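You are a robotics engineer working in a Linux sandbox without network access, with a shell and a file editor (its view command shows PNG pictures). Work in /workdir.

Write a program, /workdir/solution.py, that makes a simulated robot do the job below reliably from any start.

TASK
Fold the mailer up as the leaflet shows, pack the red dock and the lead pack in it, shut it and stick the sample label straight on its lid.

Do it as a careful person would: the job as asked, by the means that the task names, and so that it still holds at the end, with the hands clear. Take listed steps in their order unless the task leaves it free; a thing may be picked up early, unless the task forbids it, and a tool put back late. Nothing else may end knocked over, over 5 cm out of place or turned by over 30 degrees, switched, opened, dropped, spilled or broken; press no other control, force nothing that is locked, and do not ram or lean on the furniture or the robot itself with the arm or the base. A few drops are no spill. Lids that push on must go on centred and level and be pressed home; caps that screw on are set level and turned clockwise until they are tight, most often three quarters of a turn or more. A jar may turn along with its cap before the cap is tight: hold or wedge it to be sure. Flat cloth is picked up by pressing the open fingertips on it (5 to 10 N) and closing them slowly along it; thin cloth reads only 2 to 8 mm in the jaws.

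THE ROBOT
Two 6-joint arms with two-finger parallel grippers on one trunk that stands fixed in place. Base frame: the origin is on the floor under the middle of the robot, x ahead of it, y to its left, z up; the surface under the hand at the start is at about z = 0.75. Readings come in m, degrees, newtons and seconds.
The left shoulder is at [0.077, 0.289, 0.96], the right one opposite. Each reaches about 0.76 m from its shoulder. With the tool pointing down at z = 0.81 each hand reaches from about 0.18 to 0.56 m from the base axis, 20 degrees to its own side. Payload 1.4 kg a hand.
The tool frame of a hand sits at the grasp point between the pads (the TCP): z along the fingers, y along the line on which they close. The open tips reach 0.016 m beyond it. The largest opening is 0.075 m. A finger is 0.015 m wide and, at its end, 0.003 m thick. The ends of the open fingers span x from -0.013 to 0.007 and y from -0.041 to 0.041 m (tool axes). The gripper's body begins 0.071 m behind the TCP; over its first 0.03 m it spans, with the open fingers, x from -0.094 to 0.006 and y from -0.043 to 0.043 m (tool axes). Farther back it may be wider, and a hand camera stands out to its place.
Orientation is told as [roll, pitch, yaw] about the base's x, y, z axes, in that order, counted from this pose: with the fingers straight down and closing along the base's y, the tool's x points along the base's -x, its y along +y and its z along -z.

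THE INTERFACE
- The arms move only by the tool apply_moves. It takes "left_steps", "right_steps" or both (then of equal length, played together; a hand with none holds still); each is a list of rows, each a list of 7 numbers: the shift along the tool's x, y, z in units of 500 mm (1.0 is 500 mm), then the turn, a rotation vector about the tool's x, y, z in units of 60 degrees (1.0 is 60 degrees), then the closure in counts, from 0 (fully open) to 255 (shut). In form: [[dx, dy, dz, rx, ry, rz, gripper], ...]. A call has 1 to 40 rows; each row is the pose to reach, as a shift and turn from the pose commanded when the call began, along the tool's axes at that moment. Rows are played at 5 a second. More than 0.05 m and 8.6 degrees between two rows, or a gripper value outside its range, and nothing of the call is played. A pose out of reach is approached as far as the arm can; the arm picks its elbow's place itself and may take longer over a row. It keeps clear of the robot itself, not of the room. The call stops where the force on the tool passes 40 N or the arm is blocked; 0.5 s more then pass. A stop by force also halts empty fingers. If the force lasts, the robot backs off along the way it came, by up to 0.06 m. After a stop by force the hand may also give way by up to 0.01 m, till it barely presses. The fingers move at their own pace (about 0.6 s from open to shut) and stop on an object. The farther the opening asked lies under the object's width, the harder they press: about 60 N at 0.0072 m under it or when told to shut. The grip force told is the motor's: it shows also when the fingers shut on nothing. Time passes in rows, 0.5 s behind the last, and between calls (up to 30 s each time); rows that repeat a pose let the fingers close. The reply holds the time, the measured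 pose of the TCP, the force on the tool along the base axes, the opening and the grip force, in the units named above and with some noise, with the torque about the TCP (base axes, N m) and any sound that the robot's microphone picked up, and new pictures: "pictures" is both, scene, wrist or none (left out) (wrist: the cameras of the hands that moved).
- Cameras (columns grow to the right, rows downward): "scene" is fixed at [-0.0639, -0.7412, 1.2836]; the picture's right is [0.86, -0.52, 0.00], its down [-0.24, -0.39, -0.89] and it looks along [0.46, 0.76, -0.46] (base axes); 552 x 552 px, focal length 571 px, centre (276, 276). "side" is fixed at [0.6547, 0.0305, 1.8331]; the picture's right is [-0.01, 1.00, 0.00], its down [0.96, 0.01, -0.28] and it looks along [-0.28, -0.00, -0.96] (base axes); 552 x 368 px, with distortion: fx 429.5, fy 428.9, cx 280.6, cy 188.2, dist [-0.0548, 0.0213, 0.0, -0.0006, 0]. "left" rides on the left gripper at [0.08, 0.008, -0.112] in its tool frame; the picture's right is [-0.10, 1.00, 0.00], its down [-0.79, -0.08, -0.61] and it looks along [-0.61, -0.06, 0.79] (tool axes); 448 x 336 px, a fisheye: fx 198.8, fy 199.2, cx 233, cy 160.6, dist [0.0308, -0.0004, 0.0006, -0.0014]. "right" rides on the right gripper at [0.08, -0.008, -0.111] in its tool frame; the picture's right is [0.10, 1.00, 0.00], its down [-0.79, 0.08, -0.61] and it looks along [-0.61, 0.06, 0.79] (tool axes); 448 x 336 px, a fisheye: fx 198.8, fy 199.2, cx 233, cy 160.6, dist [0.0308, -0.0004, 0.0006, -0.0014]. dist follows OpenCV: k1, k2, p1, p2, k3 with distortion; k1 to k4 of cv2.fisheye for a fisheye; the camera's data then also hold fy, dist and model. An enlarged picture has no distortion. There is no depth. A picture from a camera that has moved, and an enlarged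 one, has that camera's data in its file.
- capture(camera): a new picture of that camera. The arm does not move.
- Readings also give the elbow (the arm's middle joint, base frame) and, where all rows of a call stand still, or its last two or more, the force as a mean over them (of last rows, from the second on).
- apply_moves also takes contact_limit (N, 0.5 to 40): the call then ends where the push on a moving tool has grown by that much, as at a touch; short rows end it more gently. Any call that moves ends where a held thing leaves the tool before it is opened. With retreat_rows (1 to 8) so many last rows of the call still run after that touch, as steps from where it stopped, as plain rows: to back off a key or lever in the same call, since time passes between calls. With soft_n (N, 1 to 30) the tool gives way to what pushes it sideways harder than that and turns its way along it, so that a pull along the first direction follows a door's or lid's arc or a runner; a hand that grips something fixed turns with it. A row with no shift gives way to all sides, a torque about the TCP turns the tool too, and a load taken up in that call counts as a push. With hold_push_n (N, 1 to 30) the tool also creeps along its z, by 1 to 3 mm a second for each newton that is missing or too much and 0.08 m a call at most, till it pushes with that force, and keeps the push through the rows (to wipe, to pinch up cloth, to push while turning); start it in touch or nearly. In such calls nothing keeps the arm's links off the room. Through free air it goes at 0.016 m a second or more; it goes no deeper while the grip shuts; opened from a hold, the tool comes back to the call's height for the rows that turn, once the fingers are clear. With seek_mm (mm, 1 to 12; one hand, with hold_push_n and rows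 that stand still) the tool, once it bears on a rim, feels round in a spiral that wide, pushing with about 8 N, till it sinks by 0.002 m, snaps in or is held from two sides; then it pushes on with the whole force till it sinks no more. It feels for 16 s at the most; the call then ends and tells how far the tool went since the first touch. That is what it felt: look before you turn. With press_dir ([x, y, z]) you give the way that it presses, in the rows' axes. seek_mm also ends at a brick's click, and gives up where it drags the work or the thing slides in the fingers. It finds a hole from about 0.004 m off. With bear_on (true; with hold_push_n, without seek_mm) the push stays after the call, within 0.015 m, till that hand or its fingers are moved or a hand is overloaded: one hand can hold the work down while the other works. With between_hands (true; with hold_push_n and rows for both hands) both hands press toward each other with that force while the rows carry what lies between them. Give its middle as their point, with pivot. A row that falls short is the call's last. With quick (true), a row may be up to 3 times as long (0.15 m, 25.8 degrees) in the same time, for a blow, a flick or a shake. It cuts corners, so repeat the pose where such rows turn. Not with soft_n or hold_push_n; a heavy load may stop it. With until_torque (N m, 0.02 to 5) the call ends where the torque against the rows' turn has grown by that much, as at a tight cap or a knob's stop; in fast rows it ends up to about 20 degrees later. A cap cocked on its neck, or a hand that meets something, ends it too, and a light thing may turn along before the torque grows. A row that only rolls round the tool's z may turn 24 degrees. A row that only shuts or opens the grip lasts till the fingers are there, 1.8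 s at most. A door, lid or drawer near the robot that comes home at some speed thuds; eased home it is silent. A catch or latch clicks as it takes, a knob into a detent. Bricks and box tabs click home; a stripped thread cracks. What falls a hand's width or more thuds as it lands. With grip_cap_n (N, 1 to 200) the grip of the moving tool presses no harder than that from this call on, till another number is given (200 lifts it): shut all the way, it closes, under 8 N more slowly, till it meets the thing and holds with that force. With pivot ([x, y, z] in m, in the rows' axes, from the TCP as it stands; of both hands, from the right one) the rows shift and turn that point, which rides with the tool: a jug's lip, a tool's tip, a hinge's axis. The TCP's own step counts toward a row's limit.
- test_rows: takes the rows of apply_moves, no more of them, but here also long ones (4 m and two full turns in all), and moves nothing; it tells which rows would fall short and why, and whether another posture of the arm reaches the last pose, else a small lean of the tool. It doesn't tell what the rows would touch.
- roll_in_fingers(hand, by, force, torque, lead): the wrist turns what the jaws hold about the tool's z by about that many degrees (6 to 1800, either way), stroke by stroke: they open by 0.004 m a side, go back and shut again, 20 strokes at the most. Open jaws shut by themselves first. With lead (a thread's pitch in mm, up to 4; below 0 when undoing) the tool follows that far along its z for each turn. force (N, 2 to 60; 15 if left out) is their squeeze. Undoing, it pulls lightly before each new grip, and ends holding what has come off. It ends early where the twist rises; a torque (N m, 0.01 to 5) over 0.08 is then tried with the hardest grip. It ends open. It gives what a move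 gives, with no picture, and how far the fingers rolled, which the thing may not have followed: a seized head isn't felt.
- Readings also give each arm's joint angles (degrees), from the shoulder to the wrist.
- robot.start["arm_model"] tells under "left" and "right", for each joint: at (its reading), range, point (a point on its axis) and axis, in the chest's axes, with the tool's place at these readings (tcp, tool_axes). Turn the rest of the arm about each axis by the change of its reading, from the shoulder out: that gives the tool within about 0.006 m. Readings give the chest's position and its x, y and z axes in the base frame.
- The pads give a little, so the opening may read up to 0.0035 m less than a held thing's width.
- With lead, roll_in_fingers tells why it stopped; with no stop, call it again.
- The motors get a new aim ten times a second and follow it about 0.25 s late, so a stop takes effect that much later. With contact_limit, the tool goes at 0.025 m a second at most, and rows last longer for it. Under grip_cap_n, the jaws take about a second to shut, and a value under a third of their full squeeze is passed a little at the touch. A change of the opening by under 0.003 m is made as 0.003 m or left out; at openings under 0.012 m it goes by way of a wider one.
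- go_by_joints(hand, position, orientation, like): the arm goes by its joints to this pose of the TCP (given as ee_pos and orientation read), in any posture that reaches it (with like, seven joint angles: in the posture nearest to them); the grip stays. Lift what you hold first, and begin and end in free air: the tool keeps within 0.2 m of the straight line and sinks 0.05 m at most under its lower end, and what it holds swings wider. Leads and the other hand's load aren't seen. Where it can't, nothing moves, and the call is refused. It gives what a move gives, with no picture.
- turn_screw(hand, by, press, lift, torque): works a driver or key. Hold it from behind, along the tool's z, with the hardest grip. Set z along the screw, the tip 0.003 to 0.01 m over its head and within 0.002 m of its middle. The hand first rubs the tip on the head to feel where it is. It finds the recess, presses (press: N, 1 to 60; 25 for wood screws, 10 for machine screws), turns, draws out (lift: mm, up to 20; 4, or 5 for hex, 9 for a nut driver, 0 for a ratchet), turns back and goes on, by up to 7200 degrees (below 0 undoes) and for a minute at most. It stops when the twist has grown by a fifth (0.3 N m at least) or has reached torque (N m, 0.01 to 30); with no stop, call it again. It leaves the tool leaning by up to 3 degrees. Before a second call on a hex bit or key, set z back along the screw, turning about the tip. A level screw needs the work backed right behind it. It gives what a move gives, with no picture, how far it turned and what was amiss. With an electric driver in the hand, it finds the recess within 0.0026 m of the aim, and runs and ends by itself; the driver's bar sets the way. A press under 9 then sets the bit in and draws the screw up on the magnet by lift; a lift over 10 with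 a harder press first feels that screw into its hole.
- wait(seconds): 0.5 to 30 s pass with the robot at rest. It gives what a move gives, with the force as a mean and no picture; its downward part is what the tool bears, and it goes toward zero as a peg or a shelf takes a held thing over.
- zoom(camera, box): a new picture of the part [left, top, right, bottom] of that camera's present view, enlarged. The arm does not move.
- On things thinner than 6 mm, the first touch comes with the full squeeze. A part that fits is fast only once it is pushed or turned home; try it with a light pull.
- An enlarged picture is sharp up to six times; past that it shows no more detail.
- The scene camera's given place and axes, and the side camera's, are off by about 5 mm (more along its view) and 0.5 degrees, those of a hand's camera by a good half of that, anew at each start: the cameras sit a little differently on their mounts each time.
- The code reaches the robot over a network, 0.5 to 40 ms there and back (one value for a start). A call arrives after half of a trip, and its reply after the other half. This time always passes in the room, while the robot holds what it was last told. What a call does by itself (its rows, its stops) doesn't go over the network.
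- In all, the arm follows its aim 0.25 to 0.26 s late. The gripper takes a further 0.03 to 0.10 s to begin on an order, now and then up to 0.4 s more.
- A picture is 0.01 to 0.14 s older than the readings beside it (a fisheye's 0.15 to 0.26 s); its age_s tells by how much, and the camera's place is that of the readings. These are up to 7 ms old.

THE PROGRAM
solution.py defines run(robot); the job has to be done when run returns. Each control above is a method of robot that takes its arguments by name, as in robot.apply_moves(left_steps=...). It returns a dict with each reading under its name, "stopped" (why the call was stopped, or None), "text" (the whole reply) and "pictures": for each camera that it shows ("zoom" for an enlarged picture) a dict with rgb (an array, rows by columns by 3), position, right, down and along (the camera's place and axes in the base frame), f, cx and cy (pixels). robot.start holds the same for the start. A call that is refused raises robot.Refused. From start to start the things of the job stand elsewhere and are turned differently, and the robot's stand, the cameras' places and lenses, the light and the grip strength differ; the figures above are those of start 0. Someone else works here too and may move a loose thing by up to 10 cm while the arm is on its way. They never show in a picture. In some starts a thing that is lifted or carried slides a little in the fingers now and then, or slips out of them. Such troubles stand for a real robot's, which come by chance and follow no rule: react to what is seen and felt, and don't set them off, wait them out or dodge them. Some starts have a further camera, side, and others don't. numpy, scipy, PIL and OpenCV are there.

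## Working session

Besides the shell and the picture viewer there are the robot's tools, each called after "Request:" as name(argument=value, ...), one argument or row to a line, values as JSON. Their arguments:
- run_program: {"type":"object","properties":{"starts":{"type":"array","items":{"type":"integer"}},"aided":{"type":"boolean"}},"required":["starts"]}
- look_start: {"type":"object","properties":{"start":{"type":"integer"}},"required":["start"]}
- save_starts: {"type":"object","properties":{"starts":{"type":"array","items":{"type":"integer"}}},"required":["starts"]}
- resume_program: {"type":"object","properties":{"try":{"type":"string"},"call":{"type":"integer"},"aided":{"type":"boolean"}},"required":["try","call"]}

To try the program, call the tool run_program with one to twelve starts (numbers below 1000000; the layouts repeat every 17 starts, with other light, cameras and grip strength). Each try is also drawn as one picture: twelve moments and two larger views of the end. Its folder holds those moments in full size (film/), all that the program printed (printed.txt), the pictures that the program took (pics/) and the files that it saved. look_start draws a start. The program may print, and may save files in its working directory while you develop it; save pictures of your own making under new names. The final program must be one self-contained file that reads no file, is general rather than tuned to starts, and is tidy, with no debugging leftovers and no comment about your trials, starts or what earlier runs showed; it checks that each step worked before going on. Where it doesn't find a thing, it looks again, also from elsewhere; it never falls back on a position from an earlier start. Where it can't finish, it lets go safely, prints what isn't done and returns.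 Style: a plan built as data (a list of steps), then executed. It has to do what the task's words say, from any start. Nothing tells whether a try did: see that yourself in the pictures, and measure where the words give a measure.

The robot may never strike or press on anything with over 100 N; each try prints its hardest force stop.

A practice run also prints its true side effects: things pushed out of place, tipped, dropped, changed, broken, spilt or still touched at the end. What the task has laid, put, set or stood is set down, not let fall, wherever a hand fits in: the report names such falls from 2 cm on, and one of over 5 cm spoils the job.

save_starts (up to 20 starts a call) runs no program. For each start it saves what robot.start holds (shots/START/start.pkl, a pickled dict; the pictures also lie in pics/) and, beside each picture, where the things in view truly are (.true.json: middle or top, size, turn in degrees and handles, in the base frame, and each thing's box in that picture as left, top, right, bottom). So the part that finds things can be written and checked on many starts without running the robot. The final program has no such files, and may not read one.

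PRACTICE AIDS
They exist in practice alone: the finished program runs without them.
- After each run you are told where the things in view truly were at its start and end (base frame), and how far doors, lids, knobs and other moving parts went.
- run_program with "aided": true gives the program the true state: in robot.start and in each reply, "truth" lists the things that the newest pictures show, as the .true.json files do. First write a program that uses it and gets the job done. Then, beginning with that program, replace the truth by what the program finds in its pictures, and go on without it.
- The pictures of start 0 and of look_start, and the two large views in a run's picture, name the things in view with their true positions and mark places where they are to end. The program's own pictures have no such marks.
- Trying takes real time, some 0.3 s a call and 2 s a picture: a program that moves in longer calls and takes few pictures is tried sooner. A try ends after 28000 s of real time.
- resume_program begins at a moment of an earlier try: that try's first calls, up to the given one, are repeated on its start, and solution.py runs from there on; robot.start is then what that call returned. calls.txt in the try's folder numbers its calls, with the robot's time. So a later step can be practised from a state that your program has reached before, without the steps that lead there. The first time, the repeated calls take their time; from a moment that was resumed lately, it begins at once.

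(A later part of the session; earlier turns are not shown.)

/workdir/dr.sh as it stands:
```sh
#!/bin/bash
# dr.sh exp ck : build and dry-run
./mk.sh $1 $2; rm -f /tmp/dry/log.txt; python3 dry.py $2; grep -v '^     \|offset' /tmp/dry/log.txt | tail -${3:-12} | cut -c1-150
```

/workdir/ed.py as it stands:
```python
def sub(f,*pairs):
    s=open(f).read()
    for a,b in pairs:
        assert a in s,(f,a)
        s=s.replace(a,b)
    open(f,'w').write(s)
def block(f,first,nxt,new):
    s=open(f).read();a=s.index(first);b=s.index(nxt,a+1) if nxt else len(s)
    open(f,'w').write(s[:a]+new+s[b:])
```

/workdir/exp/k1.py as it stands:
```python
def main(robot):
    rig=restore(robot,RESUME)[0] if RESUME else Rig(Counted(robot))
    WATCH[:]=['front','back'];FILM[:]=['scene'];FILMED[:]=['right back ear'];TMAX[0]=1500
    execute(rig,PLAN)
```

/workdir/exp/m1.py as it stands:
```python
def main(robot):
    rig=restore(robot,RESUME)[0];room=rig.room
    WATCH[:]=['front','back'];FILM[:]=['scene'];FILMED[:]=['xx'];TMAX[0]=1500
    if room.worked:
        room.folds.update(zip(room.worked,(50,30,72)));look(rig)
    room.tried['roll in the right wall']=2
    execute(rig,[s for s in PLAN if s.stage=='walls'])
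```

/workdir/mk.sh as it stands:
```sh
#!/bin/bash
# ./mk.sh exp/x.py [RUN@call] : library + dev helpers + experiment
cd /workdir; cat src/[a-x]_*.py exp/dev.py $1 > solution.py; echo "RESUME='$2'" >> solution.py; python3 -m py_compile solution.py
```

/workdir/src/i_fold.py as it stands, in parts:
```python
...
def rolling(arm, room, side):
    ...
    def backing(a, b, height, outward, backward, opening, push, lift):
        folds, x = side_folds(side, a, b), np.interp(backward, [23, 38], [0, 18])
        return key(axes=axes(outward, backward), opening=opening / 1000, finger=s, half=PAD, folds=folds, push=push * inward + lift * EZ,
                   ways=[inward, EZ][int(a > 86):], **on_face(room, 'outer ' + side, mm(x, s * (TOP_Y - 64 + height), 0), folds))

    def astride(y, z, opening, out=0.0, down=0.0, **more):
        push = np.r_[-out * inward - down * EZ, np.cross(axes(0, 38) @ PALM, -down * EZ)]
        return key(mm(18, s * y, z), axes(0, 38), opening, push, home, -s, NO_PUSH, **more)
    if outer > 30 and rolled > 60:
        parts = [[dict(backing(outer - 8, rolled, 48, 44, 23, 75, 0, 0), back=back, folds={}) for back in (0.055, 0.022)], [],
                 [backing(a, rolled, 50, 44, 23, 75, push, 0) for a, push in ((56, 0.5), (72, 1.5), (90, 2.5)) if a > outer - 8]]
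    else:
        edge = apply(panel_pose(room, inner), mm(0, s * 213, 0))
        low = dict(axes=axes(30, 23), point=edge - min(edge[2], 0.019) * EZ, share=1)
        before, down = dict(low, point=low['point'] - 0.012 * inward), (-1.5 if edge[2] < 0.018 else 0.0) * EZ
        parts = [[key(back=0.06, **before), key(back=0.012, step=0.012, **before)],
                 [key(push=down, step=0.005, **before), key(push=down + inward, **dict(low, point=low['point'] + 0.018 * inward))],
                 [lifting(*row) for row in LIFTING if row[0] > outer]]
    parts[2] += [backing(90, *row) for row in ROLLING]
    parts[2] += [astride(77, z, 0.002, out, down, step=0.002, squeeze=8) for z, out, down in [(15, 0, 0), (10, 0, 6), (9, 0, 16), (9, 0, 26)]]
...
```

```bash
cd /workdir && grep -v "^     " /tmp/dry/log.txt | head -24 | cut -c1-150; cat src/d_blank.py | head -70
```

```text
## roll in the right wall
   plan right 2 1.77 [0. 0. 0.] 0.5 [-0.4  0.8  0.4 -1.5 -1.3]
   place 63.0 0.9 1.77 [ 0.383 -0.002] 0
why right [0. 0. 0.]
  key 1 room 1.8 ball4@[ -8. -79. 103.] strain 0.0  other 0.0
  key 9 room 0.0  strain 0.0  other 0.4
why left [-0.4  0.8  0.4 -1.5 -1.3]
  key 1 room 0.2  strain 0.0  other 0.5
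  key 2 room 0.5 ball14@[38. 40. 76.] strain 0.0  other 0.5
  key 3 room 0.5 ball14@[38. 40. 76.] strain 0.0  other 0.5
  key 4 room 0.5 ball14@[38. 40. 76.] strain 0.0  other 0.5
  key 5 room 0.5 ball14@[38. 40. 76.] strain 0.0  other 0.5
  key 6 room 0.5 ball14@[38. 40. 76.] strain 0.0  other 0.5
  key 7 room 0.5 ball14@[38. 40. 76.] strain 0.0  other 0.5
TROUBLE there is no room for both hands
== @442 t2 q0.00/0 back=90 BEL=90 BER=79 front=90 FEL=90 FER=89 IL=90 IR=45 lid=-54 OL=90 OR=51 TL=90 TR=34 WR=33 M 402 2 6
## roll in the right wall
   plan right 2 1.77 [0. 0. 0.] 0.6 [-0.5  0.6  0.7 -0.2 -0.8]
   place 63.0 0.9 1.77 [ 0.384 -0.001] 0
why right [0. 0. 0.]
  key 1 room 1.8 ball4@[ -8. -79. 103.] strain 0.0  other 0.0
  key 9 room 0.0  strain 0.0  other 0.5
why left [-0.5  0.6  0.7 -0.2 -0.8]
  key 1 room 0.5 ball10@[-15.  59.  71.] strain 0.0  other 0.5
# ---------------------------------------------------------------- the mailer's die-cut (mm)
# Mailer frame: origin under the middle of the floor, x toward the lid, y to the left.
CARD = 0.0016
FLOOR_X, FLOOR_Y, EAR_Y, WING_Y = 51.0, 80.9, 78.4, 72.7
LID_X, TUCK_X, TOP_Y, INNER_Y = 114.6, 214.6, 145.0, 149.6


def both_halves(half):
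    return half + [(x, -y) for x, y in half[::-1]]


def die_cut():
    """name: (parent, point on the crease, axis of the fold, outline)."""
    notch = [(-114.6 + 11 * np.cos(a), 11 * np.sin(a)) for a in np.radians([15, 50, 90])]
    ear = [(53, EAR_Y), (53, 121), (57.5, 125.1), (97, 125), (111.5, 100.3), (113, EAR_Y)]
    wing = [(117.3, WING_Y), (118.5, 82), (121.7, 90.4), (127, 99.3), (136.3, 109.5), (147, 119),
            (159.3, 128.1), (189.7, 128.1), (209.7, WING_Y)]
    cut = {
        'floor': (None, (0, 0), EY, both_halves([(-FLOOR_X, FLOOR_Y), (FLOOR_X, FLOOR_Y)])),
        'front': ('floor', (-FLOOR_X, 0), EY, both_halves(notch + [(-LID_X, EAR_Y), (-FLOOR_X, EAR_Y)])),
        'back': ('floor', (FLOOR_X, 0), -EY, both_halves([(FLOOR_X, EAR_Y), (LID_X, EAR_Y)])),
        'lid': ('back', (LID_X, 0), -EY, both_halves([(LID_X, WING_Y), (TUCK_X, WING_Y)])),
        'tuck': ('lid', (TUCK_X, 0), -EY, both_halves([(TUCK_X, 68.4), (251, 68.4), (259.3, 66.7), (267, 61.2), (271.3, 54), (273, 46)])),
    }
    for name, s in SIDE.items():
        def side(parent, y, outline):
            return parent, (0, s * y), s * EX, [(a, s * b) for a, b in outline]
        cut['front ear ' + name] = side('front', EAR_Y, [(-x, y) for x, y in ear])
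        cut['back ear ' + name] = side('back', EAR_Y, ear)
        cut['wing ' + name] = side('lid', WING_Y, wing)
        cut['outer ' + name] = side('floor', FLOOR_Y, [(-52, FLOOR_Y), (-52, TOP_Y), (52, TOP_Y), (52, FLOOR_Y)])
        cut['top ' + name] = side('outer ' + name, TOP_Y, [(-48.5, TOP_Y), (-48.3, INNER_Y), (48.3, INNER_Y), (48.5, TOP_Y)])
        cut['inner ' + name] = side('top ' + name, INNER_Y, [(-48.3, INNER_Y), (-45.3, 211.6), (-10.8, 211.6), (-7.5, 213.4),
                                                             (7.5, 213.4), (10.8, 211.6), (45.3, 211.6), (48.3, INNER_Y)])
    return {name: (parent, np.r_[mm(*at), CARD / 2], axis, np.c_[np.array(outline) / 1000, np.full(len(outline), CARD / 2)])
            for name, (parent, at, axis, outline) in cut.items()}


PANELS = die_cut()


def panel_poses(M, folds):
    """Where each panel is, as a move of its place in the flat blank."""
    poses = {}
    for name, (parent, at, axis, _) in PANELS.items():
        poses[name] = M @ folds.get(name, np.eye(4)) if parent is None else poses[parent] @ turn_about(at, axis, folds.get(name, 0.0))
    return poses


def blank_mask(step, reach):
    n = int(round(reach / step))
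    mask = np.zeros((2 * n + 1, 2 * n + 1), np.uint8)
    for _, _, _, outline in PANELS.values():
        cv2.fillPoly(mask, [np.round((outline[:, 1::-1] / step + n) * 16).astype(np.int32)], 1, shift=4)
    return mask


def edge_samples(outline, spacing):
    """Points along an outline with their directions and outward normals."""
    centre, samples = outline.mean(0), []
    for a, b in zip(outline, np.roll(outline, -1, 0)):
        length = np.linalg.norm(b - a)
        if length > 0.007:
            along = (b - a) / length
            out = np.cross(along, EZ)
            out *= np.sign(out @ (a - centre))
            n = max(1, int(length / spacing))
            samples += [(a + (b - a) * (k + 0.5) / n, along, out) for k in range(n)]
    return np.array(samples).reshape(-1, 3, 3)
```

```bash
cd /workdir && cat > /tmp/e.py <<'EOF'
from ed import *
sub('src/i_fold.py',("""        parts = [[dict(backing(outer - 8, rolled, 48, 44, 23, 75, 0, 0), back=back, folds={}) for back in (0.055, 0.022)], [],
                 [backing(a, rolled, 50, 44, 23, 75, push, 0) for a, push in ((56, 0.5), (72, 1.5), (90, 2.5)) if a > outer - 8]]
""","""        behind = dict(backing(outer - 8, rolled, 48, 44, 23, 58, 0, 0), folds={})
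        parts = [[dict(behind, back=0.06)], [dict(behind, back=0.01)],
                 [backing(a, rolled, 50, 44, 23, 58, push, 0) for a, push in ((56, 0.5), (72, 1.5), (90, 2.5)) if a > outer - 8]]
"""))
EOF
PYTHONPATH=. python3 /tmp/e.py; ./dr.sh exp/m1.py 075_start36@437 30 | head -8; sed -i "s/FILM\[:\]=\['scene'\];FILMED\[:\]=\['right back ear'\];//" exp/k1.py; cat exp/k1.py; ./mk.sh exp/k1.py
```

```text
dry ok, t=25 
## roll in the right wall
   plan right 1 0.49 [0. 0. 0.] 0.5 [-0.4  0.8  0.4 -1.5 -1.3]
   ! 451 heard: click
   ! 452 heard: click
== @458 t25 q0.00/0 back=89 BEL=90 BER=90 front=89 FEL=90 FER=90 IL=90 IR=90 lid=-54 OL=90 OR=90 TL=90 TR=90 WR=33 M 402 2 6
def main(robot):
    rig=restore(robot,RESUME)[0] if RESUME else Rig(Counted(robot))
    WATCH[:]=['front','back'];TMAX[0]=1500
    execute(rig,PLAN)
```

Request:
run_program(
  starts=[46,47,48,49,50,51,52,53,54,55,56,57],
  aided=true,
)

```text
start 46: the program ran to its end; ended at 1114 s after 640 calls; force stops 0; side effects: none; picture: runs/081_start46/film.png
truly, at the start (base frame, m): mailer middle [0.405, 0.094, 0.751], turned -108.0 degrees; red dock middle [0.565, -0.184, 0.778], turned 82.0 degrees; mailer inside top [0.409, 0.093, 0.752], turned -108.0 degrees; lead pack middle [0.474, -0.165, 0.764], turned 76.0 degrees; sample label middle [0.412, 0.49, 0.825], turned -84.0 degrees; mailer left front ear middle [0.36, 0.215, 0.751], turned to -0.0 degrees (shut 90.0, open 0.0); mailer front wall middle [0.327, 0.12, 0.751], turned to 0.0 degrees (shut 90.0, open 0.0); mailer left outer wall middle [0.441, 0.201, 0.751], turned to -0.0 degrees (shut 90.0, open 0.0); mailer left wall top middle [0.451, 0.234, 0.751], turned to -0.0 degrees (shut 90.0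, open 0.0); mailer left inner wall middle [0.462, 0.266, 0.751], turned to -0.0 degrees (shut 90.0, open 0.0); mailer right front ear middle [0.297, 0.024, 0.751], turned to -0.0 degrees (shut 90.0, open 0.0); mailer left back ear middle [0.514, 0.164, 0.751], turned to 0.0 degrees (shut 90.0, open 0.0); mailer back wall middle [0.484, 0.068, 0.751], turned to -0.0 degrees (shut 90.0, open 0.0); mailer right outer wall middle [0.37, -0.014, 0.751], turned to -0.0 degrees (shut 90.0, open 0.0); mailer right wall top middle [0.359, -0.046, 0.751], turned to -0.0 degrees (shut 90.0, open 0.0); mailer right back ear middle [0.451, -0.027, 0.751], turned to 0.0 degrees (shut 90.0, open 0.0)
truly, at the end (base frame, m): mailer middle [0.359, 0.176, 0.751], turned -139.0 degrees; red dock middle [0.382, 0.19, 0.776], turned 40.0 degrees; mailer inside top [0.362, 0.173, 0.752], turned -139.0 degrees; lead pack middle [0.35, 0.156, 0.762], turned 45.0 degrees; sample label middle [0.347, 0.162, 0.814], turned -138.0 degrees; mailer right wall top middle [0.3, 0.124, 0.815], turned to 91.9 degrees (shut 90.0, open 0.0); mailer right back ear middle [0.319, 0.103, 0.781], turned to 89.5 degrees (shut 90.0, open 0.0); mailer lid middle [0.359, 0.176, 0.813], turned to 91.2 degrees (shut 90.0, open 0.0); mailer right outer wall middle [0.299, 0.122, 0.783], turned to 89.6 degrees (shut 90.0, open 0.0); mailer right lid wing middle [0.307, 0.129, 0.789], turned to 93.8 degrees (shut 90.0, open 0.0); mailer right inner wall middle [0.303, 0.126, 0.784], turned to 87.5 degrees (shut 90.0, open 0.0); mailer right front ear middle [0.281, 0.146, 0.782], turned to 89.5 degrees (shut 90.0, open 0.0); mailer left wall top middle [0.418, 0.228, 0.815], turned to 95.0 degrees (shut 90.0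, open 0.0); mailer back wall middle [0.393, 0.138, 0.783], turned to 91.0 degrees (shut 90.0, open 0.0); mailer left lid wing middle [0.412, 0.222, 0.789], turned to 96.5 degrees (shut 90.0, open 0.0); mailer tuck flap middle [0.327, 0.213, 0.782], turned to 88.4 degrees (shut 90.0, open 0.0)
truly, parts that move: mailer left front ear turns from 90 (shut) to 0 (open) degrees: -0 at the start, -9.5 to 146.9 on the way, 89.5 at the end; mailer front wall turns from 90 (shut) to 0 (open) degrees: 0 at the start, 0 to 142.7 on the way, 89.4 at the end; mailer left outer wall turns from 90 (shut) to 0 (open) degrees: -0 at the start, -0 to 91.7 on the way, 89.6 at the end; mailer left wall top turns from 90 (shut) to 0 (open) degrees: -0 at the start, -1.7 to 96.2 on the way, 95 at the end; mailer left inner wall turns from 90 (shut) to 0 (open) degrees: -0 at the start, -0 to 128.5 on the way, 84.4 at the end; mailer right front ear turns from 90 (shut) to 0 (open) degrees: -0 at the start, -9.5 to 154.1 on the way, 89.5 at the end; mailer left back ear turns from 90 (shut) to 0 (open) degrees: 0 at the start, -27.7 to 147.6 on the way, 89.5 at the end; mailer back wall turns from 90 (shut) to 0 (open) degrees: -0 at the start, -0 to 150.4 on the way, 91 at the end

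start 47: the program ran to its end; ended at 1030 s after 613 calls; force stops 0; side effects: none; picture: runs/081_start47/film.png
truly, at the start (base frame, m): mailer middle [0.408, 0.088, 0.751], turned -99.0 degrees; red dock middle [0.361, -0.295, 0.778], turned -69.0 degrees; mailer inside top [0.412, 0.087, 0.752], turned -99.0 degrees; lead pack middle [0.449, -0.267, 0.764], turned -75.0 degrees; sample label middle [0.302, 0.393, 0.825], turned -52.0 degrees; mailer right inner wall middle [0.378, -0.09, 0.751], turned to -0.0 degrees (shut 90.0, open 0.0); mailer right wall top middle [0.384, -0.057, 0.751], turned to -0.0 degrees (shut 90.0, open 0.0); mailer right front ear middle [0.311, 0.002, 0.751], turned to -0.0 degrees (shut 90.0, open 0.0); mailer right outer wall middle [0.389, -0.023, 0.751], turned to -0.0 degrees (shut 90.0, open 0.0); mailer left front ear middle [0.344, 0.201, 0.751], turned to -0.0 degrees (shut 90.0, open 0.0); mailer front wall middle [0.326, 0.102, 0.751], turned to 0.0 degrees (shut 90.0, open 0.0); mailer left outer wall middle [0.426, 0.2, 0.751], turned to -0.0 degrees (shut 90.0, open 0.0); mailer right back ear middle [0.472, -0.025, 0.751], turned to 0.0 degrees (shut 90.0, open 0.0); sample tray middle [0.404, -0.282, 0.756], turned -72.0 degrees; mailer left wall top middle [0.432, 0.233, 0.751], turned to -0.0 degrees (shut 90.0, open 0.0); mailer left inner wall middle [0.438, 0.266, 0.751], turned to -0.0 degrees (shut 90.0, open 0.0)
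truly, at the end (base frame, m): mailer middle [0.365, 0.002, 0.751], turned -90.0 degrees; red dock middle [0.361, -0.295, 0.778], turned -69.0 degrees; mailer inside top [0.369, 0.002, 0.752], turned -90.0 degrees; lead pack middle [0.373, -0.024, 0.762], turned -91.0 degrees; sample label middle [0.302, 0.393, 0.825], turned -52.0 degrees; mailer left wall top middle [0.365, 0.081, 0.815], turned to 90.6 degrees (shut 90.0, open 0.0); mailer tuck flap middle [0.487, 0.003, 0.897], turned to 81.2 degrees (shut 90.0, open 0.0); mailer left lid wing middle [0.444, 0.075, 0.863], turned to 91.1 degrees (shut 90.0, open 0.0); mailer right lid wing middle [0.445, -0.069, 0.863], turned to 91.8 degrees (shut 90.0, open 0.0); mailer lid middle [0.458, 0.003, 0.843], turned to -55.6 degrees (shut 90.0, open 0.0); mailer left outer wall middle [0.365, 0.083, 0.783], turned to 89.6 degrees (shut 90.0, open 0.0); mailer left front ear middle [0.336, 0.081, 0.781], turned to 89.5 degrees (shut 90.0, open 0.0); mailer left inner wall middle [0.365, 0.078, 0.784], turned to 88.8 degrees (shut 90.0, open 0.0); mailer left back ear middle [0.394, 0.081, 0.781], turned to 89.5 degrees (shut 90.0, open 0.0); mailer right wall top middle [0.366, -0.076, 0.815], turned to 90.5 degrees (shut 90.0, open 0.0); mailer back wall middle [0.417, 0.003, 0.783], turned to 89.8 degrees (shut 90.0, open 0.0)
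truly, parts that move: mailer right inner wall turns from 90 (shut) to 0 (open) degrees: -0 at the start, -0 to 139.8 on the way, 88.8 at the end; mailer right wall top turns from 90 (shut) to 0 (open) degrees: -0 at the start, -0 to 90.7 on the way, 90.5 at the end; mailer right front ear turns from 90 (shut) to 0 (open) degrees: -0 at the start, -21.9 to 153.3 on the way, 89.5 at the end; mailer right outer wall turns from 90 (shut) to 0 (open) degrees: -0 at the start, -0 to 90.4 on the way, 89.6 at the end; mailer left front ear turns from 90 (shut) to 0 (open) degrees: -0 at the start, -21.9 to 148.8 on the way, 89.5 at the end; mailer front wall turns from 90 (shut) to 0 (open) degrees: 0 at the start, 0 to 147.2 on the way, 90.2 at the end; mailer left outer wall turns from 90 (shut) to 0 (open) degrees: -0 at the start, -0 to 90.4 on the way, 89.6 at the end; mailer right back ear turns from 90 (shut) to 0 (open) degrees: 0 at the start, -20.9 to 144.2 on the way, 89.5 at the end

start 48: the program ran to its end; ended at 1229 s after 716 calls; force stops 0; side effects: none; picture: runs/081_start48/film.png
truly, at the start (base frame, m): mailer middle [0.462, 0.048, 0.751], turned -126.0 degrees; red dock middle [0.529, -0.246, 0.778], turned 157.0 degrees; mailer inside top [0.465, 0.046, 0.752], turned -126.0 degrees; lead pack middle [0.488, -0.33, 0.764], turned 151.0 degrees; sample label middle [0.478, 0.387, 0.825], turned -117.0 degrees; mailer right inner wall middle [0.355, -0.097, 0.751], turned to -0.0 degrees (shut 90.0, open 0.0); mailer right wall top middle [0.375, -0.07, 0.751], turned to -0.0 degrees (shut 90.0, open 0.0); mailer right outer wall middle [0.395, -0.043, 0.751], turned to -0.0 degrees (shut 90.0, open 0.0); mailer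 right front ear middle [0.336, 0.015, 0.751], turned to -0.0 degrees (shut 90.0, open 0.0); mailer right back ear middle [0.468, -0.081, 0.751], turned to 0.0 degrees (shut 90.0, open 0.0); mailer front wall middle [0.395, 0.097, 0.751], turned to 0.0 degrees (shut 90.0, open 0.0); mailer left front ear middle [0.456, 0.178, 0.751], turned to -0.0 degrees (shut 90.0, open 0.0); mailer right lid wing middle [0.538, -0.127, 0.751], turned to 0.0 degrees (shut 90.0, open 0.0); sample tray middle [0.509, -0.287, 0.756], turned 154.0 degrees; mailer back wall middle [0.529, -0.001, 0.751], turned to -0.0 degrees (shut 90.0, open 0.0); mailer left outer wall middle [0.529, 0.14, 0.751], turned to -0.0 degrees (shut 90.0, open 0.0)
truly, at the end (base frame, m): mailer middle [0.385, 0.08, 0.751], turned -118.0 degrees; red dock middle [0.406, 0.1, 0.776], turned 60.0 degrees; mailer inside top [0.388, 0.078, 0.752], turned -118.0 degrees; lead pack middle [0.38, 0.055, 0.762], turned 63.0 degrees; sample label middle [0.375, 0.062, 0.814], turned -118.0 degrees; mailer right wall top middle [0.348, 0.011, 0.815], turned to 89.2 degrees (shut 90.0, open 0.0); mailer lid middle [0.385, 0.08, 0.813], turned to 91.2 degrees (shut 90.0, open 0.0); mailer right outer wall middle [0.347, 0.009, 0.783], turned to 89.6 degrees (shut 90.0, open 0.0); mailer right back ear middle [0.373, -0.002, 0.781], turned to 89.5 degrees (shut 90.0, open 0.0); mailer right lid wing middle [0.351, 0.016, 0.789], turned to 90.4 degrees (shut 90.0, open 0.0); mailer right inner wall middle [0.349, 0.013, 0.784], turned to 90.1 degrees (shut 90.0, open 0.0); mailer right front ear middle [0.322, 0.024, 0.782], turned to 89.5 degrees (shut 90.0, open 0.0); mailer left wall top middle [0.422, 0.15, 0.815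], turned to 95.0 degrees (shut 90.0, open 0.0); mailer back wall middle [0.429, 0.056, 0.783], turned to 91.0 degrees (shut 90.0, open 0.0); mailer left lid wing middle [0.42, 0.144, 0.789], turned to 89.1 degrees (shut 90.0, open 0.0); mailer tuck flap middle [0.341, 0.103, 0.782], turned to 88.4 degrees (shut 90.0, open 0.0)
truly, parts that move: mailer right inner wall turns from 90 (shut) to 0 (open) degrees: -0 at the start, -0.1 to 139.9 on the way, 90.1 at the end; mailer right wall top turns from 90 (shut) to 0 (open) degrees: -0 at the start, -1.5 to 89.6 on the way, 89.2 at the end; mailer right outer wall turns from 90 (shut) to 0 (open) degrees: -0 at the start, -0 to 90.4 on the way, 89.6 at the end; mailer right front ear turns from 90 (shut) to 0 (open) degrees: -0 at the start, -20.1 to 150.5 on the way, 89.5 at the end; mailer right back ear turns from 90 (shut) to 0 (open) degrees: 0 at the start, -19.2 to 153.4 on the way, 89.5 at the end; mailer front wall turns from 90 (shut) to 0 (open) degrees: 0 at the start, 0 to 146.6 on the way, 89.4 at the end; mailer left front ear turns from 90 (shut) to 0 (open) degrees: -0 at the start, -20.1 to 145.6 on the way, 89.5 at the end; mailer right lid wing turns from 90 (shut) to 0 (open) degrees: 0 at the start, 0 to 166.8 on the way, 90.4 at the end

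start 49: the program ran to its end; ended at 414 s after 276 calls; force stops 0; side effects: none; picture: runs/081_start49/film.png
truly, at the start (base frame, m): mailer middle [0.344, 0.068, 0.751], turned -74.0 degrees; red dock middle [0.565, -0.26, 0.778], turned 112.0 degrees; mailer inside top [0.347, 0.069, 0.752], turned -74.0 degrees; lead pack middle [0.477, -0.291, 0.764], turned 106.0 degrees; sample label middle [0.384, 0.352, 0.825], turned -101.0 degrees; mailer left outer wall middle [0.312, 0.177, 0.751], turned to -0.0 degrees (shut 90.0, open 0.0); mailer left wall top middle [0.303, 0.21, 0.751], turned to -0.0 degrees (shut 90.0, open 0.0); mailer left front ear middle [0.238, 0.143, 0.751], turned to -0.0 degrees (shut 90.0, open 0.0); mailer left inner wall middle [0.294, 0.242, 0.751], turned to -0.0 degrees (shut 90.0, open 0.0); mailer left back ear middle [0.394, 0.187, 0.751], turned to 0.0 degrees (shut 90.0, open 0.0); mailer front wall middle [0.264, 0.045, 0.751], turned to 0.0 degrees (shut 90.0, open 0.0); mailer back wall middle [0.423, 0.091, 0.751], turned to -0.0 degrees (shut 90.0, open 0.0); label feeder middle [0.426, 0.344, 0.787], turned -101.0 degrees; mailer left lid wing middle [0.476, 0.206, 0.751], turned to 0.0 degrees (shut 90.0, open 0.0); mailer right front ear middle [0.293, -0.051, 0.751], turned to -0.0 degrees (shut 90.0, open 0.0); mailer lid middle [0.502, 0.114, 0.751], turned to -0.0 degrees (shut 90.0, open 0.0)
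truly, at the end (base frame, m): mailer middle [0.347, 0.07, 0.751], turned -76.0 degrees; red dock middle [0.565, -0.26, 0.778], turned 112.0 degrees; mailer inside top [0.351, 0.071, 0.752], turned -76.0 degrees; lead pack middle [0.477, -0.291, 0.764], turned 106.0 degrees; sample label middle [0.384, 0.352, 0.825], turned -101.0 degrees; mailer left inner wall middle [0.303, 0.245, 0.751], turned to 0.0 degrees (shut 90.0, open 0.0); mailer left wall top middle [0.311, 0.213, 0.751], turned to -0.0 degrees (shut 90.0, open 0.0); mailer left outer wall middle [0.32, 0.179, 0.751], turned to 0.0 degrees (shut 90.0, open 0.0); mailer right wall top middle [0.382, -0.073, 0.751], turned to 0.0 degrees (shut 90.0, open 0.0); mailer right inner wall middle [0.39, -0.106, 0.751], turned to -0.0 degrees (shut 90.0, open 0.0); mailer right outer wall middle [0.374, -0.04, 0.751], turned to 0.0 degrees (shut 90.0, open 0.0); mailer right front ear middle [0.292, -0.048, 0.753], turned to 0.0 degrees (shut 90.0, open 0.0); mailer left back ear middle [0.401, 0.187, 0.751], turned to 0.0 degrees (shut 90.0, open 0.0); mailer left front ear middle [0.244, 0.148, 0.753], turned to 0.0 degrees (shut 90.0, open 0.0); label feeder middle [0.426, 0.344, 0.787], turned -101.0 degrees; mailer right back ear middle [0.45, -0.009, 0.751], turned to 0.0 degrees (shut 90.0, open 0.0)
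truly, parts that move: mailer left outer wall turns from 90 (shut) to 0 (open) degrees: -0 at the start, -0 to -0 on the way, 0 at the end; mailer left wall top turns from 90 (shut) to 0 (open) degrees: -0 at the start, -0 to -0 on the way, -0 at the end; mailer left front ear turns from 90 (shut) to 0 (open) degrees: -0 at the start, -0 to -0 on the way, 0 at the end; mailer left inner wall turns from 90 (shut) to 0 (open) degrees: -0 at the start, -0 to -0 on the way, 0 at the end; mailer left back ear turns from 90 (shut) to 0 (open) degrees: 0 at the start, 0 to 0 on the way, 0 at the end; mailer front wall turns from 90 (shut) to 0 (open) degrees: 0 at the start, 0 to 19.8 on the way, 3.9 at the end; mailer back wall turns from 90 (shut) to 0 (open) degrees: -0 at the start, -0.1 to -0 on the way, -0 at the end; mailer left lid wing turns from 90 (shut) to 0 (open) degrees: 0 at the start, 0 to 0 on the way, 0 at the end

start 50: the program ran to its end; ended at 161 s after 124 calls; force stops 0; side effects: none; picture: runs/081_start50/film.png
truly, at the start (base frame, m): mailer middle [0.261, 0.347, 0.751], turned -59.0 degrees; red dock middle [0.66, 0.186, 0.778], turned 50.0 degrees; mailer inside top [0.264, 0.349, 0.752], turned -59.0 degrees; lead pack middle [0.591, 0.249, 0.764], turned 44.0 degrees; sample label middle [0.047, 0.607, 0.825], turned -32.0 degrees; mailer right outer wall middle [0.319, 0.25, 0.751], turned to -0.0 degrees (shut 90.0, open 0.0); mailer right front ear middle [0.243, 0.218, 0.751], turned to -0.0 degrees (shut 90.0, open 0.0); mailer front wall middle [0.19, 0.304, 0.751], turned to 0.0 degrees (shut 90.0, open 0.0); mailer right wall top middle [0.337, 0.22, 0.751], turned to -0.0 degrees (shut 90.0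, open 0.0); mailer right back ear middle [0.383, 0.302, 0.751], turned to 0.0 degrees (shut 90.0, open 0.0); mailer back wall middle [0.332, 0.389, 0.751], turned to -0.0 degrees (shut 90.0, open 0.0); mailer right inner wall middle [0.354, 0.191, 0.751], turned to -0.0 degrees (shut 90.0, open 0.0); mailer left front ear middle [0.14, 0.391, 0.751], turned to -0.0 degrees (shut 90.0, open 0.0); mailer left outer wall middle [0.203, 0.444, 0.751], turned to -0.0 degrees (shut 90.0, open 0.0); mailer left back ear middle [0.279, 0.475, 0.751], turned to 0.0 degrees (shut 90.0, open 0.0); mailer right lid wing middle [0.453, 0.349, 0.751], turned to 0.0 degrees (shut 90.0, open 0.0)
truly, at the end (base frame, m): mailer middle [0.261, 0.347, 0.751], turned -59.0 degrees; red dock middle [0.66, 0.186, 0.778], turned 50.0 degrees; mailer inside top [0.264, 0.349, 0.752], turned -59.0 degrees; lead pack middle [0.591, 0.249, 0.764], turned 44.0 degrees; sample label middle [0.047, 0.607, 0.825], turned -32.0 degrees; mailer left inner wall middle [0.168, 0.502, 0.751], turned to -0.0 degrees (shut 90.0, open 0.0); mailer left wall top middle [0.186, 0.473, 0.751], turned to -0.0 degrees (shut 90.0, open 0.0); mailer left outer wall middle [0.203, 0.444, 0.751], turned to -0.0 degrees (shut 90.0, open 0.0); mailer left back ear middle [0.279, 0.475, 0.751], turned to 0.0 degrees (shut 90.0, open 0.0); mailer right inner wall middle [0.354, 0.191, 0.751], turned to -0.0 degrees (shut 90.0, open 0.0); mailer right front ear middle [0.243, 0.218, 0.751], turned to -0.0 degrees (shut 90.0, open 0.0); mailer right wall top middle [0.337, 0.22, 0.751], turned to -0.0 degrees (shut 90.0, open 0.0); mailer right outer wall middle [0.319, 0.25, 0.751], turned to -0.0 degrees (shut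 90.0, open 0.0); mailer left front ear middle [0.14, 0.391, 0.751], turned to -0.0 degrees (shut 90.0, open 0.0); mailer left lid wing middle [0.354, 0.514, 0.751], turned to 0.0 degrees (shut 90.0, open 0.0); label feeder middle [0.07, 0.644, 0.787], turned -32.0 degrees
truly, parts that move: mailer right outer wall turns from 90 (shut) to 0 (open) degrees: -0 at the start, -0 to -0 on the way, -0 at the end; mailer right front ear turns from 90 (shut) to 0 (open) degrees: -0 at the start, -0 to -0 on the way, -0 at the end; mailer front wall turns from 90 (shut) to 0 (open) degrees: 0 at the start, 0 to 0 on the way, 0 at the end; mailer right wall top turns from 90 (shut) to 0 (open) degrees: -0 at the start, -0 to -0 on the way, -0 at the end; mailer right back ear turns from 90 (shut) to 0 (open) degrees: 0 at the start, 0 to 0 on the way, 0 at the end; mailer back wall turns from 90 (shut) to 0 (open) degrees: -0 at the start, -0 to -0 on the way, -0 at the end; mailer right inner wall turns from 90 (shut) to 0 (open) degrees: -0 at the start, -0 to -0 on the way, -0 at the end; mailer left front ear turns from 90 (shut) to 0 (open) degrees: -0 at the start, -0 to -0 on the way, -0 at the end

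start 51: the program ran to its end; ended at 722 s after 410 calls; force stops 0; side effects: none; picture: runs/081_start51/film.png
truly, at the start (base frame, m): mailer middle [0.377, 0.041, 0.751], turned -106.0 degrees; red dock middle [0.244, -0.265, 0.778], turned -106.0 degrees; mailer inside top [0.381, 0.04, 0.752], turned -106.0 degrees; lead pack middle [0.332, -0.296, 0.764], turned -112.0 degrees; sample label middle [0.466, 0.32, 0.825], turned -70.0 degrees; mailer left front ear middle [0.326, 0.161, 0.751], turned to -0.0 degrees (shut 90.0, open 0.0); mailer right inner wall middle [0.327, -0.133, 0.751], turned to -0.0 degrees (shut 90.0, open 0.0); mailer right wall top middle [0.336, -0.1, 0.751], turned to -0.0 degrees (shut 90.0, open 0.0); mailer front wall middle [0.297, 0.064, 0.751], turned to 0.0 degrees (shut 90.0, open 0.0); mailer right outer wall middle [0.346, -0.067, 0.751], turned to -0.0 degrees (shut 90.0, open 0.0); mailer left outer wall middle [0.407, 0.15, 0.751], turned to -0.0 degrees (shut 90.0, open 0.0); mailer right front ear middle [0.271, -0.033, 0.751], turned to -0.0 degrees (shut 90.0, open 0.0); mailer left wall top middle [0.417, 0.183, 0.751], turned to -0.0 degrees (shut 90.0, open 0.0); mailer left inner wall middle [0.426, 0.215, 0.751], turned to -0.0 degrees (shut 90.0, open 0.0); mailer right back ear middle [0.427, -0.078, 0.751], turned to 0.0 degrees (shut 90.0, open 0.0); sample tray middle [0.286, -0.28, 0.756], turned -109.0 degrees
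truly, at the end (base frame, m): mailer middle [0.395, -0.01, 0.751], turned -94.0 degrees; red dock middle [0.244, -0.265, 0.778], turned -106.0 degrees; mailer inside top [0.399, -0.01, 0.752], turned -94.0 degrees; lead pack middle [0.332, -0.296, 0.764], turned -112.0 degrees; sample label middle [0.466, 0.32, 0.825], turned -70.0 degrees; mailer left wall top middle [0.4, 0.069, 0.815], turned to 93.7 degrees (shut 90.0, open 0.0); mailer left lid wing middle [0.488, 0.075, 0.855], turned to 39.4 degrees (shut 90.0, open 0.0); mailer right inner wall middle [0.383, -0.187, 0.765], turned to 26.1 degrees (shut 90.0, open 0.0); mailer right lid wing middle [0.483, -0.113, 0.843], turned to 1.0 degrees (shut 90.0, open 0.0); mailer left outer wall middle [0.4, 0.071, 0.783], turned to 89.6 degrees (shut 90.0, open 0.0); mailer left front ear middle [0.372, 0.07, 0.781], turned to 89.5 degrees (shut 90.0, open 0.0); mailer left inner wall middle [0.4, 0.066, 0.783], turned to 85.6 degrees (shut 90.0, open 0.0); mailer left back ear middle [0.43, 0.066, 0.782], turned to 89.4 degrees (shut 90.0, open 0.0); mailer right front ear middle [0.361, -0.086, 0.781], turned to 90.8 degrees (shut 90.0, open 0.0); mailer right wall top middle [0.385, -0.157, 0.751], turned to 0.9 degrees (shut 90.0, open 0.0); mailer right back ear middle [0.419, -0.09, 0.782], turned to 89.6 degrees (shut 90.0, open 0.0)
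truly, parts that move: mailer left front ear turns from 90 (shut) to 0 (open) degrees: -0 at the start, -26 to 146.8 on the way, 89.5 at the end; mailer right inner wall turns from 90 (shut) to 0 (open) degrees: -0 at the start, -0 to 55.6 on the way, 26.1 at the end; mailer right wall top turns from 90 (shut) to 0 (open) degrees: -0 at the start, -0 to 13.7 on the way, 0.9 at the end; mailer front wall turns from 90 (shut) to 0 (open) degrees: 0 at the start, 0 to 148.6 on the way, 90.8 at the end; mailer right outer wall turns from 90 (shut) to 0 (open) degrees: -0 at the start, -0 to 2.5 on the way, -0 at the end; mailer left outer wall turns from 90 (shut) to 0 (open) degrees: -0 at the start, -0 to 90.4 on the way, 89.6 at the end; mailer right front ear turns from 90 (shut) to 0 (open) degrees: -0 at the start, -26 to 153.2 on the way, 90.8 at the end; mailer left wall top turns from 90 (shut) to 0 (open) degrees: -0 at the start, -1.6 to 93.7 on the way, 93.7 at the end

start 52: the program ran to its end; ended at 1039 s after 635 calls; force stops 0; side effects: sample label is still touched; picture: runs/081_start52/film.png
truly, at the start (base frame, m): mailer middle [0.475, 0.033, 0.751], turned -146.0 degrees; red dock middle [0.435, -0.323, 0.778], turned 87.0 degrees; mailer inside top [0.477, 0.03, 0.752], turned -146.0 degrees; lead pack middle [0.342, -0.313, 0.764], turned 81.0 degrees; sample label middle [0.56, 0.38, 0.825], turned -138.0 degrees; mailer right inner wall middle [0.324, -0.067, 0.751], turned to -0.0 degrees (shut 90.0, open 0.0); mailer right wall top middle [0.352, -0.049, 0.751], turned to -0.0 degrees (shut 90.0, open 0.0); mailer right back ear middle [0.436, -0.09, 0.751], turned to 0.0 degrees (shut 90.0, open 0.0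); mailer right outer wall middle [0.381, -0.029, 0.751], turned to -0.0 degrees (shut 90.0, open 0.0); sample tray middle [0.39, -0.318, 0.756], turned 84.0 degrees; mailer right lid wing middle [0.487, -0.158, 0.751], turned to 0.0 degrees (shut 90.0, open 0.0); mailer right front ear middle [0.346, 0.045, 0.751], turned to -0.0 degrees (shut 90.0, open 0.0); dustpan middle [0.181, 0.803, 0.88], turned -12.0 degrees; label feeder middle [0.589, 0.348, 0.787], turned -138.0 degrees; mailer back wall middle [0.521, -0.036, 0.751], turned to -0.0 degrees (shut 90.0, open 0.0); mailer lid middle [0.566, -0.104, 0.751], turned to -0.0 degrees (shut 90.0, open 0.0)
truly, at the end (base frame, m): mailer middle [0.525, -0.03, 0.751], turned -113.0 degrees; red dock middle [0.545, -0.01, 0.776], turned 66.0 degrees; mailer inside top [0.529, -0.032, 0.752], turned -113.0 degrees; sample label middle [0.562, 0.37, 0.898], turned -137.0 degrees; mailer right wall top middle [0.495, -0.103, 0.815], turned to 91.0 degrees (shut 90.0, open 0.0); mailer right outer wall middle [0.494, -0.105, 0.783], turned to 89.6 degrees (shut 90.0, open 0.0); mailer right lid wing middle [0.499, -0.095, 0.79], turned to 95.7 degrees (shut 90.0, open 0.0); mailer right inner wall middle [0.496, -0.1, 0.784], turned to 88.3 degrees (shut 90.0, open 0.0); mailer right back ear middle [0.521, -0.114, 0.781], turned to 89.5 degrees (shut 90.0, open 0.0); mailer right front ear middle [0.468, -0.091, 0.781], turned to 89.5 degrees (shut 90.0, open 0.0); label feeder middle [0.589, 0.348, 0.787], turned -138.0 degrees; mailer lid middle [0.526, -0.03, 0.814], turned to 90.7 degrees (shut 90.0, open 0.0); mailer back wall middle [0.572, -0.05, 0.783], turned to 90.9 degrees (shut 90.0, open 0.0); sample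 tray middle [0.39, -0.318, 0.756], turned 84.0 degrees; mailer tuck flap middle [0.48, -0.011, 0.783], turned to 89.0 degrees (shut 90.0, open 0.0); mailer front wall middle [0.478, -0.01, 0.783], turned to 89.5 degrees (shut 90.0, open 0.0)
truly, parts that move: mailer right inner wall turns from 90 (shut) to 0 (open) degrees: -0 at the start, -0.1 to 139.3 on the way, 88.3 at the end; mailer right wall top turns from 90 (shut) to 0 (open) degrees: -0 at the start, -0 to 91.3 on the way, 91 at the end; mailer right back ear turns from 90 (shut) to 0 (open) degrees: 0 at the start, -27.7 to 147.6 on the way, 89.5 at the end; mailer right outer wall turns from 90 (shut) to 0 (open) degrees: -0 at the start, -0 to 90.4 on the way, 89.6 at the end; mailer right lid wing turns from 90 (shut) to 0 (open) degrees: 0 at the start, 0 to 164.7 on the way, 95.7 at the end; mailer right front ear turns from 90 (shut) to 0 (open) degrees: -0 at the start, -11 to 150.7 on the way, 89.5 at the end; mailer back wall turns from 90 (shut) to 0 (open) degrees: -0 at the start, -0 to 150.3 on the way, 90.9 at the end; mailer lid turns from 90 (shut) to 0 (open) degrees: -0 at the start, -94.6 to 91.5 on the way, 90.7 at the end

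start 53: the program ran to its end; ended at 1140 s after 671 calls; force stops 0; side effects: none; picture: runs/081_start53/film.png
truly, at the start (base frame, m): mailer middle [0.443, -0.196, 0.751], turned -73.0 degrees; red dock middle [0.367, -0.479, 0.778], turned 34.0 degrees; mailer inside top [0.447, -0.195, 0.752], turned -73.0 degrees; lead pack middle [0.319, -0.399, 0.764], turned 28.0 degrees; sample label middle [0.545, 0.19, 0.825], turned -109.0 degrees; mailer left front ear middle [0.336, -0.124, 0.751], turned to -0.0 degrees (shut 90.0, open 0.0); mailer left inner wall middle [0.391, -0.023, 0.751], turned to -0.0 degrees (shut 90.0, open 0.0); mailer front wall middle [0.364, -0.22, 0.751], turned to 0.0 degrees (shut 90.0, open 0.0); mailer left wall top middle [0.401, -0.055, 0.751], turned to -0.0 degrees (shut 90.0, open 0.0); mailer right front ear middle [0.395, -0.316, 0.751], turned to -0.0 degrees (shut 90.0, open 0.0); mailer left outer wall middle [0.411, -0.088, 0.751], turned to -0.0 degrees (shut 90.0, open 0.0); sample tray middle [0.344, -0.44, 0.756], turned 31.0 degrees; mailer right outer wall middle [0.476, -0.305, 0.751], turned to -0.0 degrees (shut 90.0, open 0.0); mailer left back ear middle [0.492, -0.076, 0.751], turned to 0.0 degrees (shut 90.0, open 0.0); mailer right wall top middle [0.486, -0.337, 0.751], turned to -0.0 degrees (shut 90.0, open 0.0); mailer right inner wall middle [0.496, -0.369, 0.751], turned to -0.0 degrees (shut 90.0, open 0.0)
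truly, at the end (base frame, m): mailer middle [0.394, 0.039, 0.751], turned -115.0 degrees; red dock middle [0.411, 0.062, 0.776], turned 65.0 degrees; mailer inside top [0.398, 0.037, 0.752], turned -115.0 degrees; lead pack middle [0.387, 0.019, 0.762], turned 63.0 degrees; sample label middle [0.393, 0.019, 0.815], turned -114.0 degrees; mailer right wall top middle [0.361, -0.033, 0.815], turned to 88.5 degrees (shut 90.0, open 0.0); mailer right outer wall middle [0.36, -0.035, 0.783], turned to 89.6 degrees (shut 90.0, open 0.0); mailer lid middle [0.394, 0.039, 0.813], turned to 91.3 degrees (shut 90.0, open 0.0); mailer right back ear middle [0.386, -0.044, 0.781], turned to 89.5 degrees (shut 90.0, open 0.0); mailer right lid wing middle [0.365, -0.025, 0.789], turned to 95.5 degrees (shut 90.0, open 0.0); mailer right inner wall middle [0.362, -0.03, 0.784], turned to 90.8 degrees (shut 90.0, open 0.0); mailer right front ear middle [0.334, -0.02, 0.782], turned to 89.5 degrees (shut 90.0, open 0.0); mailer left wall top middle [0.427, 0.11, 0.815], turned to 95.0 degrees (shut 90.0, open 0.0); mailer back wall middle [0.44, 0.017, 0.783], turned to 91.0 degrees (shut 90.0, open 0.0); mailer left lid wing middle [0.424, 0.101, 0.789], turned to 97.0 degrees (shut 90.0, open 0.0); mailer tuck flap middle [0.349, 0.06, 0.782], turned to 88.3 degrees (shut 90.0, open 0.0)
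truly, parts that move: mailer left front ear turns from 90 (shut) to 0 (open) degrees: -0 at the start, -10 to 149.5 on the way, 89.5 at the end; mailer left inner wall turns from 90 (shut) to 0 (open) degrees: -0 at the start, -0 to 131.8 on the way, 84.3 at the end; mailer front wall turns from 90 (shut) to 0 (open) degrees: 0 at the start, 0 to 143 on the way, 89.4 at the end; mailer left wall top turns from 90 (shut) to 0 (open) degrees: -0 at the start, -1.5 to 96.3 on the way, 95 at the end; mailer right front ear turns from 90 (shut) to 0 (open) degrees: -0 at the start, -10 to 151.7 on the way, 89.5 at the end; mailer left outer wall turns from 90 (shut) to 0 (open) degrees: -0 at the start, -0 to 91.6 on the way, 89.6 at the end; mailer right outer wall turns from 90 (shut) to 0 (open) degrees: -0 at the start, -0 to 90.4 on the way, 89.6 at the end; mailer left back ear turns from 90 (shut) to 0 (open) degrees: 0 at the start, -26.7 to 149.1 on the way, 89.5 at the end

start 54: the program ran to its end; ended at 1145 s after 629 calls; force stops 0; side effects: none; picture: runs/081_start54/film.png
truly, at the start (base frame, m): mailer middle [0.385, 0.051, 0.751], turned -93.0 degrees; red dock middle [0.487, -0.235, 0.778], turned 164.0 degrees; mailer inside top [0.389, 0.05, 0.752], turned -93.0 degrees; lead pack middle [0.457, -0.323, 0.764], turned 158.0 degrees; sample label middle [0.351, 0.412, 0.825], turned -112.0 degrees; mailer left front ear middle [0.31, 0.156, 0.751], turned to -0.0 degrees (shut 90.0, open 0.0); mailer front wall middle [0.303, 0.055, 0.751], turned to 0.0 degrees (shut 90.0, open 0.0); mailer right inner wall middle [0.375, -0.13, 0.751], turned to -0.0 degrees (shut 90.0, open 0.0); mailer right wall top middle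 [0.377, -0.097, 0.751], turned to -0.0 degrees (shut 90.0, open 0.0); mailer right front ear middle [0.298, -0.046, 0.751], turned to -0.0 degrees (shut 90.0, open 0.0); mailer right outer wall middle [0.379, -0.062, 0.751], turned to -0.0 degrees (shut 90.0, open 0.0); mailer left outer wall middle [0.391, 0.163, 0.751], turned to -0.0 degrees (shut 90.0, open 0.0); mailer left wall top middle [0.393, 0.198, 0.751], turned to -0.0 degrees (shut 90.0, open 0.0); mailer left inner wall middle [0.395, 0.231, 0.751], turned to -0.0 degrees (shut 90.0, open 0.0); mailer left back ear middle [0.472, 0.147, 0.751], turned to 0.0 degrees (shut 90.0, open 0.0); mailer right back ear middle [0.461, -0.055, 0.751], turned to 0.0 degrees (shut 90.0, open 0.0)
truly, at the end (base frame, m): mailer middle [0.412, 0.004, 0.751], turned -117.0 degrees; red dock middle [0.432, 0.024, 0.776], turned 63.0 degrees; mailer inside top [0.416, 0.002, 0.752], turned -117.0 degrees; lead pack middle [0.405, -0.021, 0.762], turned 64.0 degrees; sample label middle [0.4, -0.01, 0.814], turned -118.0 degrees; mailer left wall top middle [0.448, 0.074, 0.815], turned to 94.9 degrees (shut 90.0, open 0.0); mailer lid middle [0.412, 0.004, 0.813], turned to 91.1 degrees (shut 90.0, open 0.0); mailer left front ear middle [0.422, 0.087, 0.782], turned to 89.5 degrees (shut 90.0, open 0.0); mailer left outer wall middle [0.449, 0.076, 0.783], turned to 89.6 degrees (shut 90.0, open 0.0); mailer left lid wing middle [0.444, 0.065, 0.79], turned to 99.6 degrees (shut 90.0, open 0.0); mailer left inner wall middle [0.447, 0.071, 0.783], turned to 84.4 degrees (shut 90.0, open 0.0); mailer right wall top middle [0.376, -0.066, 0.815], turned to 90.5 degrees (shut 90.0, open 0.0); mailer left back ear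 middle [0.473, 0.061, 0.781], turned to 89.5 degrees (shut 90.0, open 0.0); mailer back wall middle [0.457, -0.019, 0.783], turned to 91.0 degrees (shut 90.0, open 0.0); mailer right lid wing middle [0.381, -0.058, 0.789], turned to 97.3 degrees (shut 90.0, open 0.0); mailer tuck flap middle [0.368, 0.026, 0.782], turned to 88.5 degrees (shut 90.0, open 0.0)
truly, parts that move: mailer left front ear turns from 90 (shut) to 0 (open) degrees: -0 at the start, -23.4 to 149.8 on the way, 89.5 at the end; mailer front wall turns from 90 (shut) to 0 (open) degrees: 0 at the start, 0 to 147.7 on the way, 89.4 at the end; mailer right inner wall turns from 90 (shut) to 0 (open) degrees: -0 at the start, -0 to 139.5 on the way, 88.9 at the end; mailer right wall top turns from 90 (shut) to 0 (open) degrees: -0 at the start, -0 to 90.8 on the way, 90.5 at the end; mailer right front ear turns from 90 (shut) to 0 (open) degrees: -0 at the start, -23.4 to 148.6 on the way, 89.5 at the end; mailer right outer wall turns from 90 (shut) to 0 (open) degrees: -0 at the start, -0 to 90.4 on the way, 89.6 at the end; mailer left outer wall turns from 90 (shut) to 0 (open) degrees: -0 at the start, -0 to 90.4 on the way, 89.6 at the end; mailer left wall top turns from 90 (shut) to 0 (open) degrees: -0 at the start, -1.6 to 96.2 on the way, 94.9 at the end

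start 55: the program ran to its end; ended at 1136 s after 636 calls; force stops 0; side effects: none; picture: runs/081_start55/film.png
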